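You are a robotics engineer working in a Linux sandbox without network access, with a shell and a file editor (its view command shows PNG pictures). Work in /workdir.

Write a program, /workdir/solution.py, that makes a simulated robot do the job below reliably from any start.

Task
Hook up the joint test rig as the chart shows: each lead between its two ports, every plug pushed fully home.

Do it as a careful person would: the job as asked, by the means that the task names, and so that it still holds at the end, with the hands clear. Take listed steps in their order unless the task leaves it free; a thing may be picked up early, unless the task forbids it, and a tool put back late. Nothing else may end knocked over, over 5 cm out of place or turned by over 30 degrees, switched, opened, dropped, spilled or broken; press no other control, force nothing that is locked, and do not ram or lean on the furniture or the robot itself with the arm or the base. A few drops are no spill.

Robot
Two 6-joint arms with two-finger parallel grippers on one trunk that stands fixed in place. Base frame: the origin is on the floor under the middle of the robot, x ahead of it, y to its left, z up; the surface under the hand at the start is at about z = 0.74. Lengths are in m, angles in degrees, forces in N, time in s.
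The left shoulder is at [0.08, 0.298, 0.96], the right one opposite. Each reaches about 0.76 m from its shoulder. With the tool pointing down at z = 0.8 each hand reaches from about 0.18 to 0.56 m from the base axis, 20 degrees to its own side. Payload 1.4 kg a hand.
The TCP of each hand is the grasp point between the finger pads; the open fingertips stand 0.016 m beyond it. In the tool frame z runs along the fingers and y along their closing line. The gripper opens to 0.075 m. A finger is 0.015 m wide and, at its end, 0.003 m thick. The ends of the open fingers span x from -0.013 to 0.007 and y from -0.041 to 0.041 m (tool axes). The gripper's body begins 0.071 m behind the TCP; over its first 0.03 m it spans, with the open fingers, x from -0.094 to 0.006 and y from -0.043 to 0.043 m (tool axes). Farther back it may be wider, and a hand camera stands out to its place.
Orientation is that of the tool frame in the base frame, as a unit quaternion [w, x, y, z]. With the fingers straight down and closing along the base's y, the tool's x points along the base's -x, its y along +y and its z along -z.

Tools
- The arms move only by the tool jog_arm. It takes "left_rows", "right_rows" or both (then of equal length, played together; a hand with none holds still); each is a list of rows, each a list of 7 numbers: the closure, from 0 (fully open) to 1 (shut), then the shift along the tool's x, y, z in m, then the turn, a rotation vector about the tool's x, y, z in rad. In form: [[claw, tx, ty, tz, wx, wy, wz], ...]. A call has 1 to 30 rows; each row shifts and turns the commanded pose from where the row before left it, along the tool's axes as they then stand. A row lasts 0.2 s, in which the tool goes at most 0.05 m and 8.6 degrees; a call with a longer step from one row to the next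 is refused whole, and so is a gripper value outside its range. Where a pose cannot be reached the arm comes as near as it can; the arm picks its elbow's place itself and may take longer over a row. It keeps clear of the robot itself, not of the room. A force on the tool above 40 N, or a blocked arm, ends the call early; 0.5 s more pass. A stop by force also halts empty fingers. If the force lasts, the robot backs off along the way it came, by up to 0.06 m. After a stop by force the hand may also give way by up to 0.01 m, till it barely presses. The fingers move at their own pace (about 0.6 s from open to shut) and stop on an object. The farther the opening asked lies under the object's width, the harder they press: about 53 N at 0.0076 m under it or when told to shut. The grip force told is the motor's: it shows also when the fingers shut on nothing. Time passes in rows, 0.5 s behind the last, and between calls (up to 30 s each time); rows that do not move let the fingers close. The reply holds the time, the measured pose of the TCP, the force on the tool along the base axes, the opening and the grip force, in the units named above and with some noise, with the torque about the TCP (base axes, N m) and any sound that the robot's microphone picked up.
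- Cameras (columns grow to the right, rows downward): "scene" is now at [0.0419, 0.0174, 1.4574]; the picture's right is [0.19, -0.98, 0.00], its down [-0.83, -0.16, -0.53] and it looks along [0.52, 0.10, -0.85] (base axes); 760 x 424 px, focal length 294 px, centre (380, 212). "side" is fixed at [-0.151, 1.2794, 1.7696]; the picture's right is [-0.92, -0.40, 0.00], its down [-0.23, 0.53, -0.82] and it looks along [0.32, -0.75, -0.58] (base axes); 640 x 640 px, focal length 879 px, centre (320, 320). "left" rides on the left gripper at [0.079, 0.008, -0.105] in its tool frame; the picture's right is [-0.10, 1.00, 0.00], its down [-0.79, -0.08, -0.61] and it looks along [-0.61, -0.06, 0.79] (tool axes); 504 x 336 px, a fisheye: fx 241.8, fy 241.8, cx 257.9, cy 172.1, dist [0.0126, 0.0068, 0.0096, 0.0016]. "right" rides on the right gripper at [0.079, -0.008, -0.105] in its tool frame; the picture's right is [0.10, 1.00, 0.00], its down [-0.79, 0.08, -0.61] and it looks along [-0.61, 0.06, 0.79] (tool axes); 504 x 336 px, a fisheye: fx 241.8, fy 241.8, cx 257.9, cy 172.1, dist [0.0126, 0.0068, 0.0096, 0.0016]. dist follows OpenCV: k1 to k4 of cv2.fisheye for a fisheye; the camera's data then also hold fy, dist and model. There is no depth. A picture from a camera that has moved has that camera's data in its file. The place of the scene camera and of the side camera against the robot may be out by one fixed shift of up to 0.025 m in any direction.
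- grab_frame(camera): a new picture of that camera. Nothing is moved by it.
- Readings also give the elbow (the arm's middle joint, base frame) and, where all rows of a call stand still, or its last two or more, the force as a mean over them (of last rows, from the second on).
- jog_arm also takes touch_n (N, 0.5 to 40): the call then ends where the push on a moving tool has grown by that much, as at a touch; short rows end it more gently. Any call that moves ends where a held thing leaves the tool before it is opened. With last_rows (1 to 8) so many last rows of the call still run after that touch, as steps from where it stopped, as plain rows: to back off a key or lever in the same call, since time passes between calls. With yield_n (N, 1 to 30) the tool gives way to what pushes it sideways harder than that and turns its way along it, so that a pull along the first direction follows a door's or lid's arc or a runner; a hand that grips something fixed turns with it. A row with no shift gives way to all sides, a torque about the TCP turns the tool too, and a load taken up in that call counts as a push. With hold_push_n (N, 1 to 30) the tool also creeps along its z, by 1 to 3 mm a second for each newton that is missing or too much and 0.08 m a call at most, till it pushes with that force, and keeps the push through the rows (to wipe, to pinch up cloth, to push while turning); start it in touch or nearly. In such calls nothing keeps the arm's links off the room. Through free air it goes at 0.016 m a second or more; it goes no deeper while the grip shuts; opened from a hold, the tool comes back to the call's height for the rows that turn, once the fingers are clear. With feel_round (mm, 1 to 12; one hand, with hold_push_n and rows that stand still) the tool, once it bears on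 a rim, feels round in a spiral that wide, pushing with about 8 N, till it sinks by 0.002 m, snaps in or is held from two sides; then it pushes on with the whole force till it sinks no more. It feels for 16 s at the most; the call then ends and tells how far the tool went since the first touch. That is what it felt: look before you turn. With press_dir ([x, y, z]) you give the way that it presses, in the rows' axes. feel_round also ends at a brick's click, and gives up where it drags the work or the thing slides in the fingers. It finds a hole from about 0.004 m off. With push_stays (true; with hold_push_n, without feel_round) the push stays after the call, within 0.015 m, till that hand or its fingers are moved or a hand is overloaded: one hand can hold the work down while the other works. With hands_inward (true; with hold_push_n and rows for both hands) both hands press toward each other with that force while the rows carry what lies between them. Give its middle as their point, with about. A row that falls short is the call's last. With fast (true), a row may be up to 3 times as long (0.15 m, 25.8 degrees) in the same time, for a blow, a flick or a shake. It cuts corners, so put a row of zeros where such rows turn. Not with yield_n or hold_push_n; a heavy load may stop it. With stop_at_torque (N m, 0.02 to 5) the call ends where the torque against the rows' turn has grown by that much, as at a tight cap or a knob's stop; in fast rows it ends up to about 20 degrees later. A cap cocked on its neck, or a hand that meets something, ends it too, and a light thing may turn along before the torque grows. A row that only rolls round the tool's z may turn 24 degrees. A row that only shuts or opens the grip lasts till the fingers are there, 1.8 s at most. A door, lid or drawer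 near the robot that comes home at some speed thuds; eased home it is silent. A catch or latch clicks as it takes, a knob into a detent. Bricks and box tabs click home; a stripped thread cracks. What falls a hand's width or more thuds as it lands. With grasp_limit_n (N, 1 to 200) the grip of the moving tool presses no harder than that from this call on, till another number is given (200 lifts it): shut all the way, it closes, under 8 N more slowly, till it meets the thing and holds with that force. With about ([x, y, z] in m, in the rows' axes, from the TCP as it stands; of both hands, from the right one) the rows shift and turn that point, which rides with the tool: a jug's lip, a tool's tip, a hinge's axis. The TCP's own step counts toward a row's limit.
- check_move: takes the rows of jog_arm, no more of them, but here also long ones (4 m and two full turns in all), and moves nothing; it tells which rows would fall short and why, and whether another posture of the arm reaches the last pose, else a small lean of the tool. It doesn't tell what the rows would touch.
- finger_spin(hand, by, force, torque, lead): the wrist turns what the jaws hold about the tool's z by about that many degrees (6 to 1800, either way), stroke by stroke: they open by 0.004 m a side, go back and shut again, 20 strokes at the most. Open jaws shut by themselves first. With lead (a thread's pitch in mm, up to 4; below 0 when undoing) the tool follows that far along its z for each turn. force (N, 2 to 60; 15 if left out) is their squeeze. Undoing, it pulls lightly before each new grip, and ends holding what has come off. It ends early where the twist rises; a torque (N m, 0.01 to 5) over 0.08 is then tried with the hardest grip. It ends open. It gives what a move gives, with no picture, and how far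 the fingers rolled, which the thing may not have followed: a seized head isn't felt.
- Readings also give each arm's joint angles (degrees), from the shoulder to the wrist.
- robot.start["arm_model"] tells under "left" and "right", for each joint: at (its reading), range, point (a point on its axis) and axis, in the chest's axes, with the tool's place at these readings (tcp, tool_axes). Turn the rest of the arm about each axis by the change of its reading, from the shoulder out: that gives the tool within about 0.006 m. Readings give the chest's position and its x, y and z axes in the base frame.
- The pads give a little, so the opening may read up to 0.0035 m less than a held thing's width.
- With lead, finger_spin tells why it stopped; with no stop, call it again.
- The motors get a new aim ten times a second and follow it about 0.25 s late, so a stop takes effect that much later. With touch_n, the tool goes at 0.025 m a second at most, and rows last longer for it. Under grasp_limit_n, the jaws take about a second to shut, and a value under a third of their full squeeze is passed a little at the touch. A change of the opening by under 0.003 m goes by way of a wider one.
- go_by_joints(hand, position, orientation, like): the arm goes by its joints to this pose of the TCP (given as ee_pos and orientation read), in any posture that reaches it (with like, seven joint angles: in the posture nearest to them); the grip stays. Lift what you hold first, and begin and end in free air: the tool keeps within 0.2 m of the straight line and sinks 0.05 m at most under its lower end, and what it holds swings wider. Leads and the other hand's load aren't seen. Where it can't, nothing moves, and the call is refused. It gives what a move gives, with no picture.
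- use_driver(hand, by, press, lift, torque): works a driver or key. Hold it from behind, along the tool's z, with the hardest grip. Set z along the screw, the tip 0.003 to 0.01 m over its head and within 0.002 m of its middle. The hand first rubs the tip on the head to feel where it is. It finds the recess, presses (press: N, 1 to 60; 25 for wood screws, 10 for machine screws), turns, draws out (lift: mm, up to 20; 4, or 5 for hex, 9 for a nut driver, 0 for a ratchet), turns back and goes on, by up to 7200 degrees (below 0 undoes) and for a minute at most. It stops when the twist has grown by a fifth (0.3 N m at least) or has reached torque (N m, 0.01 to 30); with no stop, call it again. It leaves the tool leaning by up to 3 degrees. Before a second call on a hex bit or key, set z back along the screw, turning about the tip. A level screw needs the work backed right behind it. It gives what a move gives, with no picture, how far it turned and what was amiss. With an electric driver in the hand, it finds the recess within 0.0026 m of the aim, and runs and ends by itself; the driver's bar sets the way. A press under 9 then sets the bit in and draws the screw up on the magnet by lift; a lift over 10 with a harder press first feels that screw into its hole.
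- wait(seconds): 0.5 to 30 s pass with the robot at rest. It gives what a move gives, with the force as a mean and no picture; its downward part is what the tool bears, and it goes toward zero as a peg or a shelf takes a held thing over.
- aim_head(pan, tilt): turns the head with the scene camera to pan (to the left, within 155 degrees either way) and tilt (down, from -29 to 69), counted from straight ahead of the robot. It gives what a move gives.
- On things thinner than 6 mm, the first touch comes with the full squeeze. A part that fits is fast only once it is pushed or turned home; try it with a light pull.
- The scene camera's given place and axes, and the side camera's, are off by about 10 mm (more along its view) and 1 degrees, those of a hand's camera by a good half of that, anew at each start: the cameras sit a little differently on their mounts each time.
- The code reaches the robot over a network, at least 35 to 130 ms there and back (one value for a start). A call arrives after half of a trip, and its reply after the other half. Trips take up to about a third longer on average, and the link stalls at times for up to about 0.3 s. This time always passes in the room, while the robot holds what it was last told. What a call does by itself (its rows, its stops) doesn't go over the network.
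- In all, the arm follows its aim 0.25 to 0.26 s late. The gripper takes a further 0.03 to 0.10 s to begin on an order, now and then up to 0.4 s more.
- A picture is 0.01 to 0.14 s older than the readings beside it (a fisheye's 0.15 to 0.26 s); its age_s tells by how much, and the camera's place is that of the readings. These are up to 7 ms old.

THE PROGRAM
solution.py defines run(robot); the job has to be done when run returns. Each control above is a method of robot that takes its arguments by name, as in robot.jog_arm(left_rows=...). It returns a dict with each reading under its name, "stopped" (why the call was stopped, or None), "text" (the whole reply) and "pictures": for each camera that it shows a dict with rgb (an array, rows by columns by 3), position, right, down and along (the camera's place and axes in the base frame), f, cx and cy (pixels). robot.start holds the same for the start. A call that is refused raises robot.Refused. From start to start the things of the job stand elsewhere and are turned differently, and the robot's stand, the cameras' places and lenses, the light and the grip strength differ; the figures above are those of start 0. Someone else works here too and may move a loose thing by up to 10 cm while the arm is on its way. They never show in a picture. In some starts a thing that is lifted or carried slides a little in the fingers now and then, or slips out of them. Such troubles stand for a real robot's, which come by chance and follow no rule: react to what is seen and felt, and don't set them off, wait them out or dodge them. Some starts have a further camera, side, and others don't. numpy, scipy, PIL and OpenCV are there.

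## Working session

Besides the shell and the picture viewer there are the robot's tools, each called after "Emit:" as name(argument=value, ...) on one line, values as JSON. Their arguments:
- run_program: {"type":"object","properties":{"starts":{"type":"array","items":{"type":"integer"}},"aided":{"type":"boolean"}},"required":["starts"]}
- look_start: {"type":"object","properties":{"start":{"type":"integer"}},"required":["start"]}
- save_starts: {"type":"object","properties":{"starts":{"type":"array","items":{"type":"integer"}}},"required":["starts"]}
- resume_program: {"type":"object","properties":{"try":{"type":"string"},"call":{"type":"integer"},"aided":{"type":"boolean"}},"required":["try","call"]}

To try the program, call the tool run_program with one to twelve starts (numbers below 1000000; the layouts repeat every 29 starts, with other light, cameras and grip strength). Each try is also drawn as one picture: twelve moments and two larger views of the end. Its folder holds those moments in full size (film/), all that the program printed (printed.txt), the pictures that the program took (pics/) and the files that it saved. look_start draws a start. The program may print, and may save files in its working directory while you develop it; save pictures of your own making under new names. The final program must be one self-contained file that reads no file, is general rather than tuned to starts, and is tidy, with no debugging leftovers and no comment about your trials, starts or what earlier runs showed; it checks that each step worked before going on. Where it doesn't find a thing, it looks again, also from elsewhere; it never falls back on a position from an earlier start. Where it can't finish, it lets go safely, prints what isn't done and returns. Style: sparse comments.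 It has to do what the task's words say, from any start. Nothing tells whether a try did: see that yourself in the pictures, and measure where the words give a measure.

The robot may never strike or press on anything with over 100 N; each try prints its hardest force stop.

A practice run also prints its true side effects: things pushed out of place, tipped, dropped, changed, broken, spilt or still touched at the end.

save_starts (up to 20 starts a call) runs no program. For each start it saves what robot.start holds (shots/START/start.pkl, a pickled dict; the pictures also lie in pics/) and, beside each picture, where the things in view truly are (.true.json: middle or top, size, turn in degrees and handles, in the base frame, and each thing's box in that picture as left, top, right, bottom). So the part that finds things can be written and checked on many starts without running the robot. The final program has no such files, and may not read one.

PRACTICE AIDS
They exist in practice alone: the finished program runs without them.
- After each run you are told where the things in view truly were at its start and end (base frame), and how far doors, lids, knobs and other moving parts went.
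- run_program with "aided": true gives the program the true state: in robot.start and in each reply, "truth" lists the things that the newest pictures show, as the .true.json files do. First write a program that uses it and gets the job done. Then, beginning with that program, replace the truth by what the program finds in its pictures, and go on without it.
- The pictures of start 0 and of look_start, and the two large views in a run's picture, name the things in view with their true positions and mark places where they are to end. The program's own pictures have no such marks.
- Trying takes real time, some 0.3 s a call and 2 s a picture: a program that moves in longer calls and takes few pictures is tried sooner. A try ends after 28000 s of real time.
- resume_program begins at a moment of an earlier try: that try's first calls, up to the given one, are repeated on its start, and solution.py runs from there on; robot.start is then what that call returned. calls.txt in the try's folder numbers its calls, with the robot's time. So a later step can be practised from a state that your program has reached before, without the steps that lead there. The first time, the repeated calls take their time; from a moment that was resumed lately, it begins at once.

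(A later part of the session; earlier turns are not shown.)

```bash
cd /workdir && ls && wc -l src/*.py && cat mk.sh dev_head.py dig.sh && cat src/a_base.py src/b_rig.py
```

```text
__pycache__
an1.py
an2.py
ba.py
dev1.py
dev2.py
dev3.py
dev4.py
dev5.py
dev6.py
dev7.py
dev_a.py
dev_collect.py
dev_head.py
dig.sh
geo0.py
geo1.py
geo2.py
heads.pkl
kin.py
lib.py
mk.sh
mont.py
obs.pkl
pics
runs
sh2.py
shots
show.py
sim
solution.py
src
src_v1
src_v2
start0
t1.py
t10.py
t11.py
t12.py
t13.py
t14.py
t15.py
t16.py
t17.py
t18.py
t19.py
t2.py
t20.py
t21.py
t22.py
t23.py
t3.py
t30.py
t31.py
t32.py
t4.py
t5.py
t6.py
t7.py
t8.py
t9.py
v
  193 src/a_base.py
  185 src/b_rig.py
   60 src/c_fingers.py
  229 src/d_plugs.py
  245 src/e_arm.py
   79 src/f_grips.py
  191 src/g_plan.py
  456 src/h_job.py
 1638 total
cd /workdir; cat src/*.py dev_head.py $1 > solution.py; python -m py_compile solution.py; date


import pickle, time, builtins
np.set_printoptions(suppress=True, linewidth=200, precision=2)
LOG = []; TXT = open('log.txt', 'w'); CUR = {}
def print(*a):
    builtins.print(*a, file=TXT, flush=True)
    if str(a[0]).startswith(('seated', 'Not', 'All')): builtins.print(*a)
class Rec:
    def __init__(s, robot): s.robot = robot; s.start = robot.start; s.Refused = robot.Refused; s.calls = 0
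    def __getattr__(s, k):
        def call(**kw):
            s.calls += 1; r = getattr(s.robot, k)(**kw)
            if k == 'grab_frame': s.last = r; s.cam = kw['camera']
            else:
                s.clock = r.get('clock')
                for l in r['text'].split('\n'):
                    if l.startswith('heard') and 'snap' not in l: print('   ', l)
            return r
        return call
def fmt(T):
    if isinstance(T, np.ndarray) and T.shape == (4, 4):
        return '[' + ' '.join(f'{v:.1f}' for v in np.r_[T[:3, 3] * 1e3, Rotation.from_matrix(T[:3, :3]).as_euler('xyz') / DEG]) + ']'
    if isinstance(T, list): return ''
    return f'{T:.2f}' if isinstance(T, (float, np.floating)) else str(T)
def note(tag, picture, colour=None, view=None, **kw):
    rec = CUR['rec']; job = CUR['job']; data = dict(rec.last['pictures'][rec.cam]); data['rgb'] = cv2.imencode('.png', data['rgb'])[1]
    e = dict(tag=tag, side=rec.cam, data=data, truth=rec.last.get('truth'), camera=picture.camera, support=getattr(picture, 'support', 0), seated=set(job.seated), colour=colour, view=view, call=rec.calls, **kw)
    for a in job.arms:
        if a.side == rec.cam: e.update(q=a.q, aim=a.aim, mount=a.mount, state=a.tracker.state.copy(), opening=a.opening, force=a.reply[a.side + '_ft_force'])
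    print(f"  {len(LOG)} c{rec.calls} t{rec.clock:.0f} {tag} s{e['support']:.2f}", ' '.join(f'{k} {fmt(v)}' for k, v in kw.items()))
    LOG.append(e)
_init = Job.__init__
def init(self, robot): CUR['job'] = self; _init(self, robot)
Job.__init__ = init
_run = run
def run(robot):
    CUR['rec'] = Rec(robot)
    try: _run(CUR['rec'])
    finally: pickle.dump(LOG, open('log.pkl', 'wb'))
for s in $2; do echo; echo -n "== $s"; grep -E '^(left|right|TROUBLE|  giving|  lay|  landing|  grip|    heard|Trace)' runs/$1_start$s/log.txt | cut -c1-62 | sed 's/ 8.[34] 0.0 0.0//; s/\.[0-9] / /g; s/\.[0-9]\]/]/; s/  grip 0 1.*//;s/  */ /g' | awk '/^(left|right)/{printf "\n"} length($0){printf "%s |", $0}' | cut -c1-200; done
"""Hooks up the joint test rig: five leads, ten plugs, guided by the hand cameras."""
import functools
import itertools

import cv2
import numpy as np
from scipy.spatial.transform import Rotation

MM = 0.001
DEG = np.pi / 180
TABLE_Z = 0.74


# ---------------------------------------------------------------- geometry

def rotation(vector):
    return Rotation.from_rotvec(vector).as_matrix()


def rotation_vector(matrix):
    return Rotation.from_matrix(matrix).as_rotvec()


def pose(position=(0, 0, 0), axes=np.eye(3)):
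    result = np.eye(4)
    result[:3, :3], result[:3, 3] = axes, position
    return result


def flat_pose(x, y, z, yaw):
    return pose((x, y, z), rotation([0, 0, yaw]))


def small_pose(step):
    return pose(step[:3], rotation(step[3:]))


def small_poses(steps):
    result = np.tile(np.eye(4), (len(steps), 1, 1))
    result[:, :3, :3], result[:, :3, 3] = Rotation.from_rotvec(steps[:, 3:]).as_matrix(), steps[:, :3]
    return result


def pose_step(T):
    return np.r_[T[:3, 3], rotation_vector(T[:3, :3])]


def inverse(T):
    return pose(-T[:3, :3].T @ T[:3, 3], T[:3, :3].T)


def apply(T, points):
    return np.asarray(points) @ T[:3, :3].T + T[:3, 3]


def unit(vectors):
    return vectors / np.maximum(np.linalg.norm(vectors, axis=-1, keepdims=True), 1e-12)


def yaw_of(T):
    return np.arctan2(T[1, 0], T[0, 0])


def wrap(angle):
    return (angle + np.pi) % (2 * np.pi) - np.pi


def along_line(a, b, spacing, margin=0.0):
    """Points on a segment, and its direction at each."""
    a, b = np.array(a, float), np.array(b, float)
    length = np.linalg.norm(b - a)
    count = max(2, int((length - 2 * margin) / spacing) + 1)
    way = (b - a) / length
    return a + np.linspace(margin, length - margin, count)[:, None] * way, np.tile(way, (count, 1))


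# ---------------------------------------------------------------- pictures

class Picture:
    def __init__(self, data):
        self.raw = data['rgb']
        self.rgb = cv2.GaussianBlur(self.raw.astype(np.float32), (0, 0), 0.6)
        self.soft = np.log(cv2.GaussianBlur(self.rgb, (0, 0), 1.2) + 20)
        self.height, self.width = self.raw.shape[:2]
        self.focal = np.array([data['f'], data.get('fy', data['f'])])
        self.centre = np.array([data['cx'], data['cy']]) - 0.5
        self.dist = data.get('dist') if data.get('model') == 'fisheye' else None
        axes = np.column_stack([data['right'], data['down'], data['along']])
        self.given = pose(data['position'], Rotation.from_matrix(axes).as_matrix())
        self.free = np.zeros((self.height, self.width), np.uint8)
        self.free[2:-2, 2:-2] = 1
        if self.dist is not None:
            rows, columns = np.indices(self.free.shape)
            self.free[np.hypot(columns - self.centre[0], rows - self.centre[1]) > 1.06 * self.focal[0]] = 0

    def _bend(self, angle):
        return angle * np.polyval([*self.dist[::-1], 1], angle * angle)

    def project(self, points):
        """Pixels of points given in the camera's frame."""
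        if self.dist is None:
            return self.centre + self.focal * points[..., :2] / np.maximum(points[..., 2:], 1e-3)
        radius = np.maximum(np.hypot(points[..., 0], points[..., 1]), 1e-9)
        scale = self._bend(np.arctan2(radius, points[..., 2])) / radius
        return self.centre + self.focal * points[..., :2] * scale[..., None]

    def rays(self, pixels):
        flat = (np.asarray(pixels) - self.centre) / self.focal
        if self.dist is None:
            return unit(np.concatenate([flat, np.ones_like(flat[..., :1])], -1))
        radius = np.maximum(np.linalg.norm(flat, axis=-1, keepdims=True), 1e-9)
        table = np.linspace(0, 1.5, 600)
        angle = np.interp(radius, self._bend(table), table)
        return np.concatenate([flat / radius * np.sin(angle), np.cos(angle)], -1)

    def sample(self, pixels, image=None, mode=cv2.INTER_LINEAR):
        image = self.rgb if image is None else image
        flat = np.clip(pixels, -9, 9999).reshape(-1, 2).astype(np.float32)
        padded = np.zeros((-(-max(len(flat), 1) // 256) * 256, 2), np.float32)
        padded[:len(flat)] = flat
        values = cv2.remap(image, padded.reshape(-1, 256, 2), None, mode)
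        return values.reshape(-1, *image.shape[2:])[:len(flat)].reshape(pixels.shape[:-1] + image.shape[2:])

    def is_free(self, pixels):
        return self.sample(pixels, self.free, cv2.INTER_NEAREST) > 0

    def normals(self, points, ways):
        """Pixels of edge points, and the edges' normals in the picture."""
        pixels = self.project(points)
        way = unit(self.project(points + 1e-4 * ways) - pixels)
        return pixels, np.column_stack([way[:, 1], -way[:, 0]])

    def seek_edges(self, pixels, normals, contrast, reach):
        """Offsets along the normals to the best edge, and its strength.

        contrast is the expected change of colour along each normal; zero accepts any."""
        offsets = np.arange(-reach - 1, reach + 1.1, 0.5)
        across = np.column_stack([-normals[:, 1], normals[:, 0]])
        line = pixels[:, None] + offsets[:, None] * normals[:, None]
        colour = sum(self.sample(line + k * across[:, None]) for k in (-1, 0, 1)) / 3
        change = (colour[:, 3:] - colour[:, :-3]) / (colour.mean(1, keepdims=True) + 20)
        offsets = (offsets[3:] + offsets[:-3]) / 2
        known = np.any(contrast != 0, axis=1)[:, None]
        strength = np.where(known, np.einsum('nsc,nc->ns', change, unit(contrast)), np.linalg.norm(change, axis=2))
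        peaks = np.zeros_like(strength)
        inner = strength[:, 1:-1]
        peaks[:, 1:-1] = np.where((inner >= strength[:, :-2]) & (inner > strength[:, 2:]), np.maximum(inner, 0), 0)
        best = np.clip(np.argmax(peaks * np.exp(-0.5 * (offsets / reach) ** 2), axis=1), 1, len(offsets) - 2)
        rows = np.arange(len(best))
        a, b, c = strength[rows, best - 1], strength[rows, best], strength[rows, best + 1]
        shift = np.clip(0.5 * (a - c) / np.minimum(a - 2 * b + c, -1e-6), -1, 1)
        return offsets[best] + 0.5 * shift, peaks[rows, best] * self.is_free(pixels)


class Marks:
    """Model points, each with the line in the picture on which it was found."""

    def __init__(self):
        self.points, self.pixels, self.normals = np.zeros((0, 3)), np.zeros((0, 2)), np.zeros((0, 2))
        self.sigmas = np.zeros(0)
        self.sought = 0

    def add(self, points, pixels, normals, sigma):
        self.points = np.vstack([self.points, points])
        self.pixels = np.vstack([self.pixels, pixels])
        self.normals = np.vstack([self.normals, normals])
        self.sigmas = np.r_[self.sigmas, np.broadcast_to(sigma, len(points))]

    def add_edges(self, picture, T, points, ways, contrast, reach, sigma, least=0.04):
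        pixels, normals = picture.normals(apply(T, points), ways @ T[:3, :3].T)
        offsets, strength = picture.seek_edges(pixels, normals, contrast, reach)
        keep = strength > least
        sigmas = sigma * (1 + least / np.maximum(strength, least))
        self.add(points[keep], (pixels + offsets[:, None] * normals)[keep], normals[keep], sigmas[keep])

    def errors(self, picture, T):
        return np.sum((picture.project(apply(T, self.points)) - self.pixels) * self.normals, axis=1)

    def solve(self, picture, model, x, prior, cutoff, swell=0.0):
        """Robust fit of x, where model(x) is the model's pose in the camera and x has the covariance prior.

        All marks may share one offset along their normals, of about swell pixels."""
        information = np.linalg.inv(prior)
        total = information
        for _ in range(3):
            error = self.errors(picture, model(x))
            slope = np.column_stack([(self.errors(picture, model(x + step)) - error) / 1e-5
                                     for step in 1e-5 * np.eye(len(x))])
            weight = np.clip(1 - (error / cutoff) ** 2, 0, 1) ** 2 / self.sigmas ** 2
            weighted = slope.T * weight - np.outer(slope.T @ weight, weight) * swell ** 2 / (1 + swell ** 2 * weight.sum())
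            total = information + weighted @ slope
            x = x - np.linalg.solve(total, weighted @ error + information @ x)
        return x, np.linalg.inv(total)


# ---------------------------------------------------------------- the rig
# Rig frame: origin at the foot of the drive's face, x into the rig, y to the left, z up.

PORT_Z, FOOT_Z = 35 * MM, 1.7 * MM
PORTS = {'MOTOR': 0.265, 'ENCODER': 0.22, 'BRAKE': 0.175, 'X1': 0.088, 'X2': 0.044, 'X3': 0.0,
         'X4': -0.044, 'X5': -0.088, 'STOP': -0.1802, 'SUPPLY': -0.281}
CHART = {'orange': ('X1', 'MOTOR'), 'green': ('X2', 'ENCODER'), 'grey': ('X3', 'BRAKE'),
         'yellow': ('X4', 'STOP'), 'blue': ('X5', 'SUPPLY')}
LEAD_OF = {port: colour for colour, ports in CHART.items() for port in ports}
HOLES = {'orange': (6.0, 6.0), 'green': (6.5, 4.5), 'grey': (4.5, 4.5), 'yellow': (4.5, 4.5), 'blue': (4.5, 4.5)}
LABEL_OFFSET = np.array([0, 3.5, 20.2]) * MM

# Units as (middle y, width, depth, height, colour).
UNITS = [(0.22, 0.143, 0.080, 0.0637, (165, 162, 158)), (0.0, 0.227, 0.080, 0.0632, (42, 44, 48)),
         (-0.18, 0.066, 0.066, 0.0638, (150, 122, 25)), (-0.2805, 0.079, 0.078, 0.0697, (105, 113, 118))]
MAT_COLOUR = (86, 105, 115)
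BUTTON = np.array([0.034, -0.18, 0.084])

# What the hands keep clear of, as boxes (lowest corner, highest corner): units, motor, fins, button, chart.
BULK = [((0, y - width / 2, 0), (depth, y + width / 2, height)) for y, width, depth, height, _ in UNITS] + [
    ((0.008, 0.17, 0), (0.075, 0.275, 0.125)), ((0.025, -0.11, 0), (0.08, 0.11, 0.082)),
    ((0.005, -0.21, 0), (0.06, -0.15, 0.098)), ((0.11, -0.5, 0), (0.3, 0.5, 0.3))]


def port_point(name):
    return np.array([0, PORTS[name], PORT_Z])


def rig_edges():
    points, ways = [], []
    for y, width, depth, height, _ in UNITS:
        left, right = y + width / 2, y - width / 2
        lines = [((0, left, FOOT_Z), (0, right, FOOT_Z))]
        for side in (left, right):
            corners = [(0, side, FOOT_Z), (0, side, height), (depth, side, height), (depth, side, FOOT_Z)]
            lines += zip(corners, corners[1:] + corners[:1])
        for a, b in lines:
            p, w = along_line(a, b, 5 * MM, 5 * MM)
            points.append(p)
            ways.append(w)
    return np.vstack(points), np.vstack(ways)


RIG_EDGES = rig_edges()


def cast_on_rig(origin, rays):
    """Index of the unit that each ray meets first (len(UNITS) for none), and how far it goes."""
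    found, nearest = np.full(len(rays), len(UNITS)), np.full(len(rays), np.inf)
    rays = np.where(np.abs(rays) < 1e-9, 1e-9, rays)
    for index, (y, width, depth, height, _) in enumerate(UNITS):
        a = (np.array([0, y - width / 2, FOOT_Z]) - origin) / rays
        b = (np.array([depth, y + width / 2, height]) - origin) / rays
        enter, leave = np.minimum(a, b).max(1), np.maximum(a, b).min(1)
        hit = (enter < leave) & (enter > 0) & (enter < nearest)
        found[hit], nearest[hit] = index, enter[hit]
    return found, nearest


def rig_outline(picture, camera):
    """The rig's edges that show a change of colour from this camera pose."""
    points, ways = RIG_EDGES
    T = inverse(camera)
    pixels, normals = picture.normals(apply(T, points), ways @ T[:3, :3].T)
    sides = [cast_on_rig(camera[:3, 3], picture.rays(pixels + k * normals) @ camera[:3, :3].T) for k in (-1.5, 1.5)]
    distance = np.linalg.norm(points - camera[:3, 3], axis=1)
    keep = (sides[0][0] != sides[1][0]) & (np.minimum(sides[0][1], sides[1][1]) > distance - 8 * MM)
    colours = np.log(np.array([u[4] for u in UNITS] + [MAT_COLOUR]) + 20.0)
    return points[keep], ways[keep], (colours[sides[1][0]] - colours[sides[0][0]])[keep]


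def face_pattern(kind, name, y, z):
    """Brightness of a port or of its label's X, at offsets in mm from its middle."""
    if kind == 'label':
        stroke = np.minimum(np.abs(y * 0.8 - z * 0.6), np.abs(y * 0.8 + z * 0.6))
        return np.clip(1.3 - stroke, 0, 1) * np.clip(4.6 - np.abs(z), 0, 1)
    half_width, half_height = HOLES[LEAD_OF[name]]
    if half_width == half_height:
        outside = np.hypot(y, z) - half_width
    else:
        outside = np.maximum(np.abs(y) - half_width, np.abs(z) - half_height)
    if name.startswith('X'):
        return np.exp(-0.5 * ((outside - 0.4) / 0.6) ** 2) - 0.3 * np.clip(-outside, 0, 1)
    return np.clip(outside + 0.5, 0, 1)


def seek_on_face(picture, camera, kind, name, reach):
    """Finds a port or a label within reach (pixels) of its expected place: (model point, found point, match)."""
    middle = port_point(name) + (LABEL_OFFSET if kind == 'label' else 0)
    T = inverse(camera)
    probe = picture.project(apply(T, middle + np.array([[0, 0, 0], [0, MM, 0], [0, 0, MM]])))
    scale = np.linalg.norm(probe[1:] - probe[0], axis=1)
    if scale.min() < 0.3:
        return None
    half = np.array([4.5, 6.0]) if kind == 'label' else np.array(HOLES[LEAD_OF[name]]) + 3
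    size, margin = np.round(2 * half).astype(int), np.ceil(2 * reach / scale).astype(int) + 1
    y, z = np.meshgrid(*[np.arange(-n, n + 1) / 2 for n in size + margin])
    pixels = picture.project(apply(T, middle + MM * np.stack([0 * y, y, z], -1)))
    inner = (slice(margin[1], -margin[1]), slice(margin[0], -margin[0]))
    if picture.is_free(pixels[inner]).mean() < 0.9:
        return None
    pattern = face_pattern(kind, name, y, z).astype(np.float32)
    pattern = cv2.GaussianBlur(pattern, (0, 0), sigmaX=1.8 / scale[0], sigmaY=1.8 / scale[1])[inner]
    match = cv2.matchTemplate(picture.sample(pixels).mean(2), pattern, cv2.TM_CCOEFF_NORMED)
    row, column = np.unravel_index(np.argmax(match), match.shape)
    if not (0 < row < match.shape[0] - 1 and 0 < column < match.shape[1] - 1):
        return None
    shift = [(a - c) / min(2 * (a - 2 * b + c), -1e-9)
             for a, b, c in (match[row, column - 1:column + 2], match[row - 1:row + 2, column])]
    offset = (np.array([column, row]) + shift - margin) / 2
    return middle, middle + MM * np.r_[0, offset], match[row, column]


def rig_marks(picture, camera, taken, reach):
    marks = Marks()
    T = inverse(camera)
    points, ways, contrast = rig_outline(picture, camera)
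    marks.add_edges(picture, T, points, ways, contrast, reach, 2.0)
    marks.sought = 0.45 * picture.is_free(picture.project(apply(T, points))).sum()
    features = [('port', name) for name in PORTS if name not in taken]
    features += [('label', name) for name in PORTS if name.startswith('X')]
    for kind, name in features:
        found = seek_on_face(picture, camera, kind, name, reach)
        if found and found[2] > 0.65:
            sigma = 0.3 if kind == 'port' else 0.5
            marks.add([found[0]] * 2, [picture.project(apply(T, found[1]))] * 2, np.eye(2), sigma)
            marks.sought += 2 / sigma
    return marks


def score_rig(picture, cameras, width=2.5):
    """How well the rig's outline fits under each of several like camera poses."""
    points, ways, contrast = rig_outline(picture, cameras[0])
    T = inverse(cameras[0])
    _, normals = picture.normals(apply(T, points), ways @ T[:3, :3].T)
    pixels = picture.project((points - cameras[:, None, :3, 3]) @ cameras[:, :3, :3])
    change = np.subtract(*[picture.sample(pixels + k * normals, picture.soft) for k in (width, -width)])
    size = np.linalg.norm(contrast, axis=1)
    fit = 1 - np.linalg.norm(change - 0.8 * contrast, axis=2) / (0.8 * size)
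    upright = np.where(np.abs(ways[:, 1]) < 0.5, 1.0, 0.5)
    return (np.clip(fit, 0, 1) * np.minimum(size, 1) * upright * picture.is_free(pixels)).sum(1)


def search_rig(picture, camera, prior, random):
    """A coarse change of the camera's pose, drawn from the covariance prior, under which the rig fits."""
    best = np.zeros((15, 6))
    for scale, count, width in ((1.3, 140, 8), (0.5, 60, 6), (0.3, 50, 4), (0.15, 40, 3), (0.08, 30, 2.5)):
        steps = np.repeat(best, count, axis=0) + scale * random.multivariate_normal(np.zeros(6), prior, 15 * count)
        steps = np.vstack([best, steps])
        best = steps[np.argsort(-score_rig(picture, camera @ small_poses(steps), width))[:15]]
    return best[0]


def fit_rig(picture, camera, prior, x, taken=()):
    """Refines x, a change of the camera's pose in its own axes: (share of the rig that fits, x, its covariance)."""
    def model(step):
        return inverse(camera @ small_pose(step))

    for reach, cutoff in ((8, 10.0), (6, 7.0), (4, 4.0), (2.5, 2.0), (2, 1.5)):
        marks = rig_marks(picture, camera @ small_pose(x), taken, reach)
        x, covariance = marks.solve(picture, model, x, prior, cutoff)
    good = np.abs(marks.errors(picture, model(x))) < 1.2
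    return np.sum(good / marks.sigmas) / max(marks.sought, 40), x, covariance


def find_rig(picture):
    """The rig's pose in the base frame from a head picture, starting from its red button; None if not seen."""
    red, green, blue = np.moveaxis(picture.rgb, 2, 0)
    count, _, stats, middles = cv2.connectedComponentsWithStats(
        ((red > 1.7 * green + 10) & (red > 1.7 * blue + 10)).astype(np.uint8))
    best = (0, None)
    shifts = small_poses(np.array([(x, y, 0, 0, 0, 0) for x in range(-15, 16, 5) for y in (-5, 0, 5)]) * MM)
    for index in np.argsort(-stats[1:, cv2.CC_STAT_AREA])[:10] + 1:
        ray = picture.given[:3, :3] @ picture.rays(middles[index])
        if ray[2] > -0.2:
            continue
        button = picture.given[:3, 3] + ray * (TABLE_Z + BUTTON[2] - picture.given[2, 3]) / ray[2]
        for yaw in np.arange(-40, 41, 2) * DEG:
            rigs = flat_pose(*(button - rotation([0, 0, yaw]) @ BUTTON), yaw) @ shifts
            scores = score_rig(picture, np.linalg.inv(rigs) @ picture.given)
            if scores.max() > best[0]:
                best = (scores.max(), rigs[np.argmax(scores)])
    return best[1] if best[0] > 15 else None
```

```bash
cd /workdir && cat src/c_fingers.py src/d_plugs.py
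```

```text
# ---------------------------------------------------------------- the fingers, as the hand camera sees them

FINGER_LEVELS = np.array([14.5, 2.5, -9.5, -21.5, -33.5]) * MM
FINGER_BACK = 6.25 * MM
FINGER_THICKNESS = np.array([2.45, 4.7, 6.6, 10.9, 16.1]) * MM
FINGER_FRONT = np.array([-5.2, -16.1, -24.1, -31.5, -39.5]) * MM


def finger_corners(opening, sign):
    inner = sign * opening / 2
    back = [(FINGER_BACK, inner + sign * t, z) for t, z in zip(FINGER_THICKNESS, FINGER_LEVELS)]
    front = [(x, inner, z) for x, z in zip(FINGER_FRONT, FINGER_LEVELS)]
    return np.array(back[::-1] + [(FINGER_BACK, inner, FINGER_LEVELS[0])] + front)


def fit_mount(picture, mount, opening):
    """The camera's true pose on the tool, from the outline of the open fingers, and the share of it that was met."""
    points, ways = [], []
    for sign in (1, -1):
        corners = finger_corners(opening, sign)
        for a, b in zip(corners, corners[1:]):
            p, w = along_line(a, b, 3 * MM, 0.8 * MM)
            points.append(p)
            ways.append(sign * w)
    points, ways = np.vstack(points), np.vstack(ways)

    def model(x):
        return inverse(pose(x[:3]) @ mount @ pose(axes=rotation(x[3:])))

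    T = inverse(mount)
    _, normals = picture.normals(apply(T, points), ways @ T[:3, :3].T)
    shifts = np.array(list(itertools.product(np.arange(-15, 15.1, 1.5) * MM, repeat=3)))
    pixels = picture.project(apply(T, points - shifts[:, None]))
    bright = np.log(picture.rgb.mean(2) + 20)
    step = picture.sample(pixels - 2 * normals, bright) - picture.sample(pixels + 2 * normals, bright)
    score = np.clip(step, 0, 0.5).sum(1) - 0.1 * np.sum((shifts / (4 * MM)) ** 2, axis=1)
    x = np.r_[shifts[np.argmax(score)], 0, 0, 0]
    for reach in (5, 3, 2):
        marks = Marks()
        marks.add_edges(picture, model(x), points, ways, -np.ones((len(points), 3)), reach, 0.4, 0.15)
        x, _ = marks.solve(picture, model, x, np.diag([4.5 * MM] * 3 + [0.45 * DEG] * 3) ** 2, 0.8 * reach)
    return inverse(model(x)), np.sum(np.abs(marks.errors(picture, model(x))) < 0.8) / len(points)


def gripper_mask(picture, mount, opening):
    mask = np.zeros_like(picture.free)
    parts = [np.array([(x, y, -49 * MM) for x in np.linspace(-95, 8, 9) * MM
                       for y in np.linspace(-1, 1, 7) * (opening / 2 + 22 * MM)]
                      + [(8 * MM, y, -85 * MM) for y in (-0.05, 0, 0.05)])]
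    for sign in (1, -1):
        corners = finger_corners(opening, sign)
        base = np.array([(FINGER_BACK, sign * (opening / 2 + 21 * MM), z) for z in (-45 * MM, -62 * MM)])
        parts += [np.vstack([corners[1:8], corners[1] * (1, 0, 1) + (0, sign * opening / 2, 0)]),
                  np.vstack([base, corners[:2], corners[7:], (-60 * MM, sign * opening / 2, -49 * MM)])]
    for part in parts:
        hull = cv2.convexHull(np.round(picture.project(apply(inverse(mount), part))).astype(np.int32))
        cv2.fillConvexPoly(mask, hull, 1)
    return mask


# ---------------------------------------------------------------- plugs and cables
# Plug frame: origin in the middle of the body's front face, x along the nose, z up.

BODY_LENGTH, HALF_WIDTH, NOSE_LENGTH, RELIEF_RADIUS = 31 * MM, 8.35 * MM, 12 * MM, 3.9 * MM
LEAD_COLOURS = {'orange': (190, 108, 26), 'green': (48, 110, 62), 'grey': (128, 132, 141),
                'yellow': (170, 146, 28), 'blue': (40, 100, 166)}
BODY = np.array([(x, a * (HALF_WIDTH - inset - cut_y), b * (HALF_WIDTH - inset - cut_z))
                 for x, inset in ((0, 1.3 * MM), (-MM, 0), (-28.3 * MM, 0), (-BODY_LENGTH, 2.2 * MM))
                 for a in (1, -1) for b in (1, -1) for cut_y, cut_z in ((0, 2.4 * MM), (2.4 * MM, 0))])
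OWN, OTHERS, BLACK, BRIGHT = range(4)
# Points on the body's top, on the strain relief, round it, on the cable and ahead of the nose.
PROBES = [np.array(group) * MM for group in (
    [(x, 0, 6) for x in (-6, -12, -18, -24)], [(x, 0, 0) for x in (-34, -36, -38)], [(-38, -11, 0), (-38, 11, 0), (-50, 0, 0)],
    [(x, 0, -1) for x in (-46, -49)], [(x, 0, 0) for x in (18, 22, 26)])]
MIDDLE = pose((-BODY_LENGTH / 2, 0, 0))
MAT_POINTS = np.array([(x, y, 0) for x in np.arange(-0.28, -0.01, 0.006) for y in np.arange(-0.28, 0.38, 0.006)])


def chroma(rgb):
    rgb = np.asarray(rgb, np.float32)
    return np.stack([rgb[..., 0] - rgb[..., 1], rgb[..., 2] - rgb[..., 1]], -1) / (rgb.sum(-1, keepdims=True) + 30)


def sort_colours(picture):
    """Gives the picture a map for each lead's colour and one for black, all judged against the mat."""
    pixels = picture.project(apply(inverse(picture.camera), MAT_POINTS))
    seen = picture.sample(pixels)[picture.is_free(pixels)]
    mat = np.array(MAT_COLOUR, np.float32)
    if len(seen) > 30:
        likely = np.linalg.norm(chroma(seen) - chroma(mat), axis=1) < 0.07
        mat = np.median(seen[likely], axis=0) if likely.sum() > 20 else mat
    balanced = picture.rgb * (np.array(MAT_COLOUR, np.float32) / mat)
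    tint = chroma(balanced) - chroma(MAT_COLOUR)
    bright = balanced.mean(2) / np.mean(MAT_COLOUR)
    picture.layers = {}
    picture.maps = {'black': np.clip((0.65 - balanced.max(2) / max(MAT_COLOUR)) / 0.25, 0, 1)}
    for colour, rgb in LEAD_COLOURS.items():
        way = chroma(rgb) - chroma(MAT_COLOUR)
        share = tint @ way / (way @ way)
        aside = np.linalg.norm(tint - share[..., None] * way, axis=2)
        if colour == 'grey':
            match = np.clip(3 - share, 0, 1) * np.clip(2 - aside / 0.03, 0, 1) * np.clip((bright - 0.45) / 0.2, 0, 1)
        else:
            match = np.clip(2 - aside / (0.02 + 0.06 * np.abs(share)), 0, 1)
        picture.maps[colour] = (np.clip(2 * share - 0.4, 0, 1) * match).astype(np.float32)
    # Where orange or yellow blends into the mat it passes through grey.
    warm = cv2.dilate(picture.maps['orange'] + picture.maps['yellow'], np.ones((5, 5), np.uint8))
    picture.maps['grey'] *= np.clip(1 - 2 * warm, 0, 1)
    picture.maps['orange'] *= 1 - picture.maps['yellow']
    if picture.dist is None:
        for low, high in BULK[:-1]:
            corners = picture.project(apply(inverse(picture.camera), list(itertools.product(*zip(low, high)))))
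            for name in picture.maps:
                if name == 'black' or low[0] > 0:
                    cv2.fillConvexPoly(picture.maps[name], cv2.convexHull(np.round(corners).astype(np.int32)), 0)


def plug_outline(eye, spacing=2 * MM):
    """Points and directions round the body's silhouette, seen from eye (in the plug's frame)."""
    view = unit(BODY.mean(0) - eye)
    across = unit(np.cross(view, [0.3, 0.5, 0.8]))
    rays = BODY - eye
    flat = np.column_stack([rays @ across, rays @ np.cross(view, across)]) / (rays @ view)[:, None]
    corners = BODY[cv2.convexHull((1e3 * flat).astype(np.float32), clockwise=False, returnPoints=False)[:, 0]]
    sides = np.roll(corners, -1, axis=0) - corners
    lengths = np.linalg.norm(np.cross(sides, view), axis=1)
    ends = np.cumsum(lengths)
    along = np.arange(spacing / 2, ends[-1], spacing)
    index = np.searchsorted(ends, along)
    return corners[index] + sides[index] * (1 - (ends[index] - along) / lengths[index])[:, None], unit(sides[index])


def layers(picture, colour):
    """Four maps in one: this lead, the other leads, black, and the log of brightness."""
    if colour not in picture.layers:
        others = np.max([picture.maps[name] for name in LEAD_COLOURS if name != colour], axis=0)
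        picture.layers[colour] = np.dstack([picture.maps[colour], others, picture.maps['black'], np.log(picture.rgb.mean(2) + 20)])
    return picture.layers[colour]


def score_plug(picture, colour, plugs):
    """How much like a plug the picture is at each of several like poses (in the rig frame); 1 at best."""
    views = inverse(picture.camera) @ plugs
    eye = inverse(views[0])[:3, 3]
    points, ways = plug_outline(eye, 3 * MM)
    outward = unit(np.cross(ways, points - eye)) * max(1.5 * MM, 1.5 * np.linalg.norm(eye) / picture.focal[0])
    groups = [points - outward, points + outward, points + 3 * outward, *PROBES]
    pixels = picture.project(np.vstack(groups) @ np.swapaxes(views[:, :3, :3], 1, 2) + views[:, None, :3, 3])
    values = picture.sample(pixels, layers(picture, colour))
    values[~picture.is_free(pixels), :3] = (0, 1, 0)
    inner, outer, far, top, relief, beside, cable, ahead = np.split(values, np.cumsum([len(g) for g in groups[:-1]]), axis=1)

    def differs(a, b):
        return np.clip(np.abs(a[..., BRIGHT] - b[..., BRIGHT]) / 0.12 - 0.4, 0, 1)

    own, hidden = np.concatenate([inner, top, top], axis=1)[..., [OWN, OTHERS]].mean(1).T
    body = own + 0.7 * np.minimum(hidden, np.minimum(own, 1 - own))
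    # On a ground of the plug's own tint, a step in brightness has to do as its border.
    spill = outer[..., OWN] * (1 - far[..., OWN] * differs(inner, outer))
    dark = np.maximum(relief[..., BLACK].mean(1) - beside[..., BLACK].mean(1),
                      0.4 * (relief[..., OTHERS] * (1 - relief[..., OWN])).mean(1))
    tail = 0.8 * dark + 0.2 * cable[..., OWN].mean(1)
    if colour != 'grey':
        return (body - spill.mean(1)) * (0.55 + 0.45 * tail)
    # The metal nose is grey too, and so are the stripes on the mat.
    stripe = (ahead[..., OWN] * (1 - differs(ahead, top[:, :3]))).mean(1)
    sides = (points[:, 0] < -2 * MM) | (np.abs(points[:, 1]) > 5 * MM)
    return (body - spill[:, sides].mean(1) - 0.3 * stripe) * (0.42 + 0.58 * tail)


def seek_plug(picture, colour, point, pivot=-BODY_LENGTH / 2, shifts=(0, -3, 3, -6, 6, -9, 9)):
    """The best level plug of this colour that has x = pivot on its axis near point: (score, pose)."""
    def best_of(point, yaws, shifts):
        offsets = np.array(list(itertools.product(shifts, repeat=2))) * MM
        found = []
        for yaw in yaws:
            plugs = np.tile(flat_pose(*point, yaw) @ pose((-pivot, 0, 0)), (len(offsets), 1, 1))
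            plugs[:, :2, 3] += offsets
            scores = score_plug(picture, colour, plugs)
            found.append((scores.max(), plugs[np.argmax(scores)]))
        return max(found, key=lambda item: item[0])

    score, plug = best_of(point, np.arange(0, 360, 15) * DEG, shifts)
    if score < 0.25:
        return score, plug
    return best_of(apply(plug, (pivot, 0, 0)), yaw_of(plug) + np.arange(-12, 13, 4) * DEG, (0, -1, 1, -2, 2, -3, 3))


def search_plug(picture, colour, plug, covariance, random):
    """The likeliest pose near plug, whose shift and turn about its middle have this covariance."""
    information = np.linalg.inv(covariance)
    best, top = np.zeros(6), -1
    for scale in (1.2, 0.5, 0.2):
        batches = best + scale * random.multivariate_normal(np.zeros(6), covariance, (30, 60))
        batches[:, :, 3:] = batches[:, :1, 3:]
        batches[0] = best + (batches[0] - batches[0, 0])
        for steps in batches:
            scores = score_plug(picture, colour, plug @ MIDDLE @ small_poses(steps) @ inverse(MIDDLE))
            scores -= 0.008 * np.einsum('ni,ij,nj->n', steps, information, steps)
            if scores.max() > top:
                best, top = steps[np.argmax(scores)], scores.max()
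    return plug @ MIDDLE @ small_pose(best) @ inverse(MIDDLE)


def body_middle(plug):
    return (plug @ MIDDLE)[:3, 3]


def find_plugs(picture, colour):
    """All that might be lying plugs of a colour in the picture, as (score, pose), the best first."""
    x, y = np.meshgrid(np.arange(-0.32, -0.005, 2 * MM), np.arange(-0.42, 0.48, 2 * MM), indexing='ij')
    grid = np.stack([x, y, np.full_like(x, HALF_WIDTH)], -1)
    pixels = picture.project(apply(inverse(picture.camera), grid))
    own, _, black, _ = cv2.split(picture.sample(pixels, layers(picture, colour)) * picture.is_free(pixels)[..., None])

    def blur(image, sigma):
        return cv2.GaussianBlur(image, (0, 0), sigma)

    def peaks(image, least):
        found = np.argwhere((image == cv2.dilate(image, np.ones((9, 9)))) & (image > least))
        return [grid[tuple(peak)] for peak in sorted(found, key=lambda peak: -image[tuple(peak)])[:7]]

    found = [seek_plug(picture, colour, point) for point in peaks(blur(own, 3) - 0.7 * blur(own, 9), 0.25)]
    reliefs = (blur(black, 1.2) - 2 * blur(black, 5)) * np.minimum(5 * blur(own, 5), 1)
    found += [seek_plug(picture, colour, point, -BODY_LENGTH - 5 * MM, (0, -2, 2)) for point in peaks(reliefs, 0.12)]
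    plugs = []
    for score, plug in sorted(found, key=lambda item: -item[0]):
        if score > 0.35 and all(np.linalg.norm(body_middle(plug) - body_middle(p)) > 16 * MM for _, p in plugs):
            plugs.append((score, plug))
    return plugs


def relief_outline(eye):
    """The arc where the black strain relief stands out against the body's rear face; none from the front."""
    if eye[0] > -BODY_LENGTH - 0.25 * np.linalg.norm(eye):
        return np.zeros((0, 3)), np.zeros((0, 3))
    angles = np.arctan2(eye[2], eye[1]) + np.linspace(-65, 65, 9) * DEG
    ring = np.column_stack([0 * angles, np.cos(angles), np.sin(angles)])
    return RELIEF_RADIUS * ring - (BODY_LENGTH, 0, 0), np.cross([1, 0, 0], ring)


def add_border(marks, picture, colour, layer, view, outline, reach):
    """Marks where one of a lead's layers falls off, near an outline at the pose view (in the camera's frame).

    Gives how many points of the outline are not hidden."""
    points, ways = outline
    if not len(points):
        return 0
    pixels, normals = picture.normals(apply(view, points), ways @ view[:3, :3].T)
    offsets = np.arange(-reach - 2, reach + 2.1, 0.5)
    values = picture.sample(pixels[:, None] + offsets[:, None] * normals[:, None], layers(picture, colour))
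    share, bright = values[..., layer], values[..., BRIGHT]
    ground = picture.sample(pixels + (reach + 5) * normals, layers(picture, colour))[:, layer, None] * (layer == OWN)
    step = np.clip(np.abs(bright[:, :-6] - bright[:, 6:]) / 0.25, 0, 0.8)
    fall = cv2.blur(share[:, :-6] - share[:, 6:] * (1 - ground * step), (3, 1))
    best = np.argmax(fall * np.exp(-0.5 * (offsets[3:-3] / (1.5 * reach)) ** 2), axis=1)
    strength = fall[np.arange(len(best)), best]
    cables = np.max([picture.maps[name] for name in LEAD_COLOURS if name not in (colour, 'grey')], axis=0)
    shown = (picture.sample(pixels - 1.5 * normals, cables) < 0.5) & picture.is_free(pixels)
    pixels = pixels + offsets[3:-3][best, None] * normals
    profile = picture.sample(pixels[:, None] + np.arange(-2.5, 2.6, 0.5)[:, None] * normals[:, None])
    change = profile[:, 0] - profile[:, -1]
    size = np.linalg.norm(change, axis=1)
    share = np.einsum('nsc,nc->ns', profile - profile[:, -1:], change) / np.maximum(size, 1)[:, None] ** 2
    pixels = pixels + (0.5 * np.clip(share, 0, 1).sum(1) - 2.75)[:, None] * normals
    keep = (strength > 0.4) & (size > 10) & shown & picture.is_free(pixels)
    marks.add(points[keep], pixels[keep], normals[keep], 0.6 + 15 / size[keep])
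    return shown.sum()


def fit_plug(picture, colour, view, prior, start=None, reaches=(4, 2.5, 1.5)):
    """Refines a plug's pose in the camera's frame; prior is the covariance of its shift and turn about its middle.

    Gives the pose, its covariance, and the shares of the body's and of the relief's outline that were met."""
    def model(step):
        return view @ MIDDLE @ small_pose(step) @ inverse(MIDDLE)

    x = np.zeros(6) if start is None else pose_step(inverse(view @ MIDDLE) @ start @ MIDDLE)
    for reach in reaches:
        marks, eye = Marks(), inverse(model(x))[:3, 3]
        body = plug_outline(eye, 1.5 * MM)
        shown = add_border(marks, picture, colour, OWN, model(x), body, reach)
        count = len(marks.points)
        add_border(marks, picture, colour, BLACK, model(x), relief_outline(eye), reach)
        x, covariance = marks.solve(picture, model, x, prior, 1.2 * reach, swell=0.3)
    met = np.abs(marks.errors(picture, model(x))) < 1
    return model(x), covariance, met[:count].sum() / max(shown, 0.6 * len(body[0])), met[count:].sum() / 9
```

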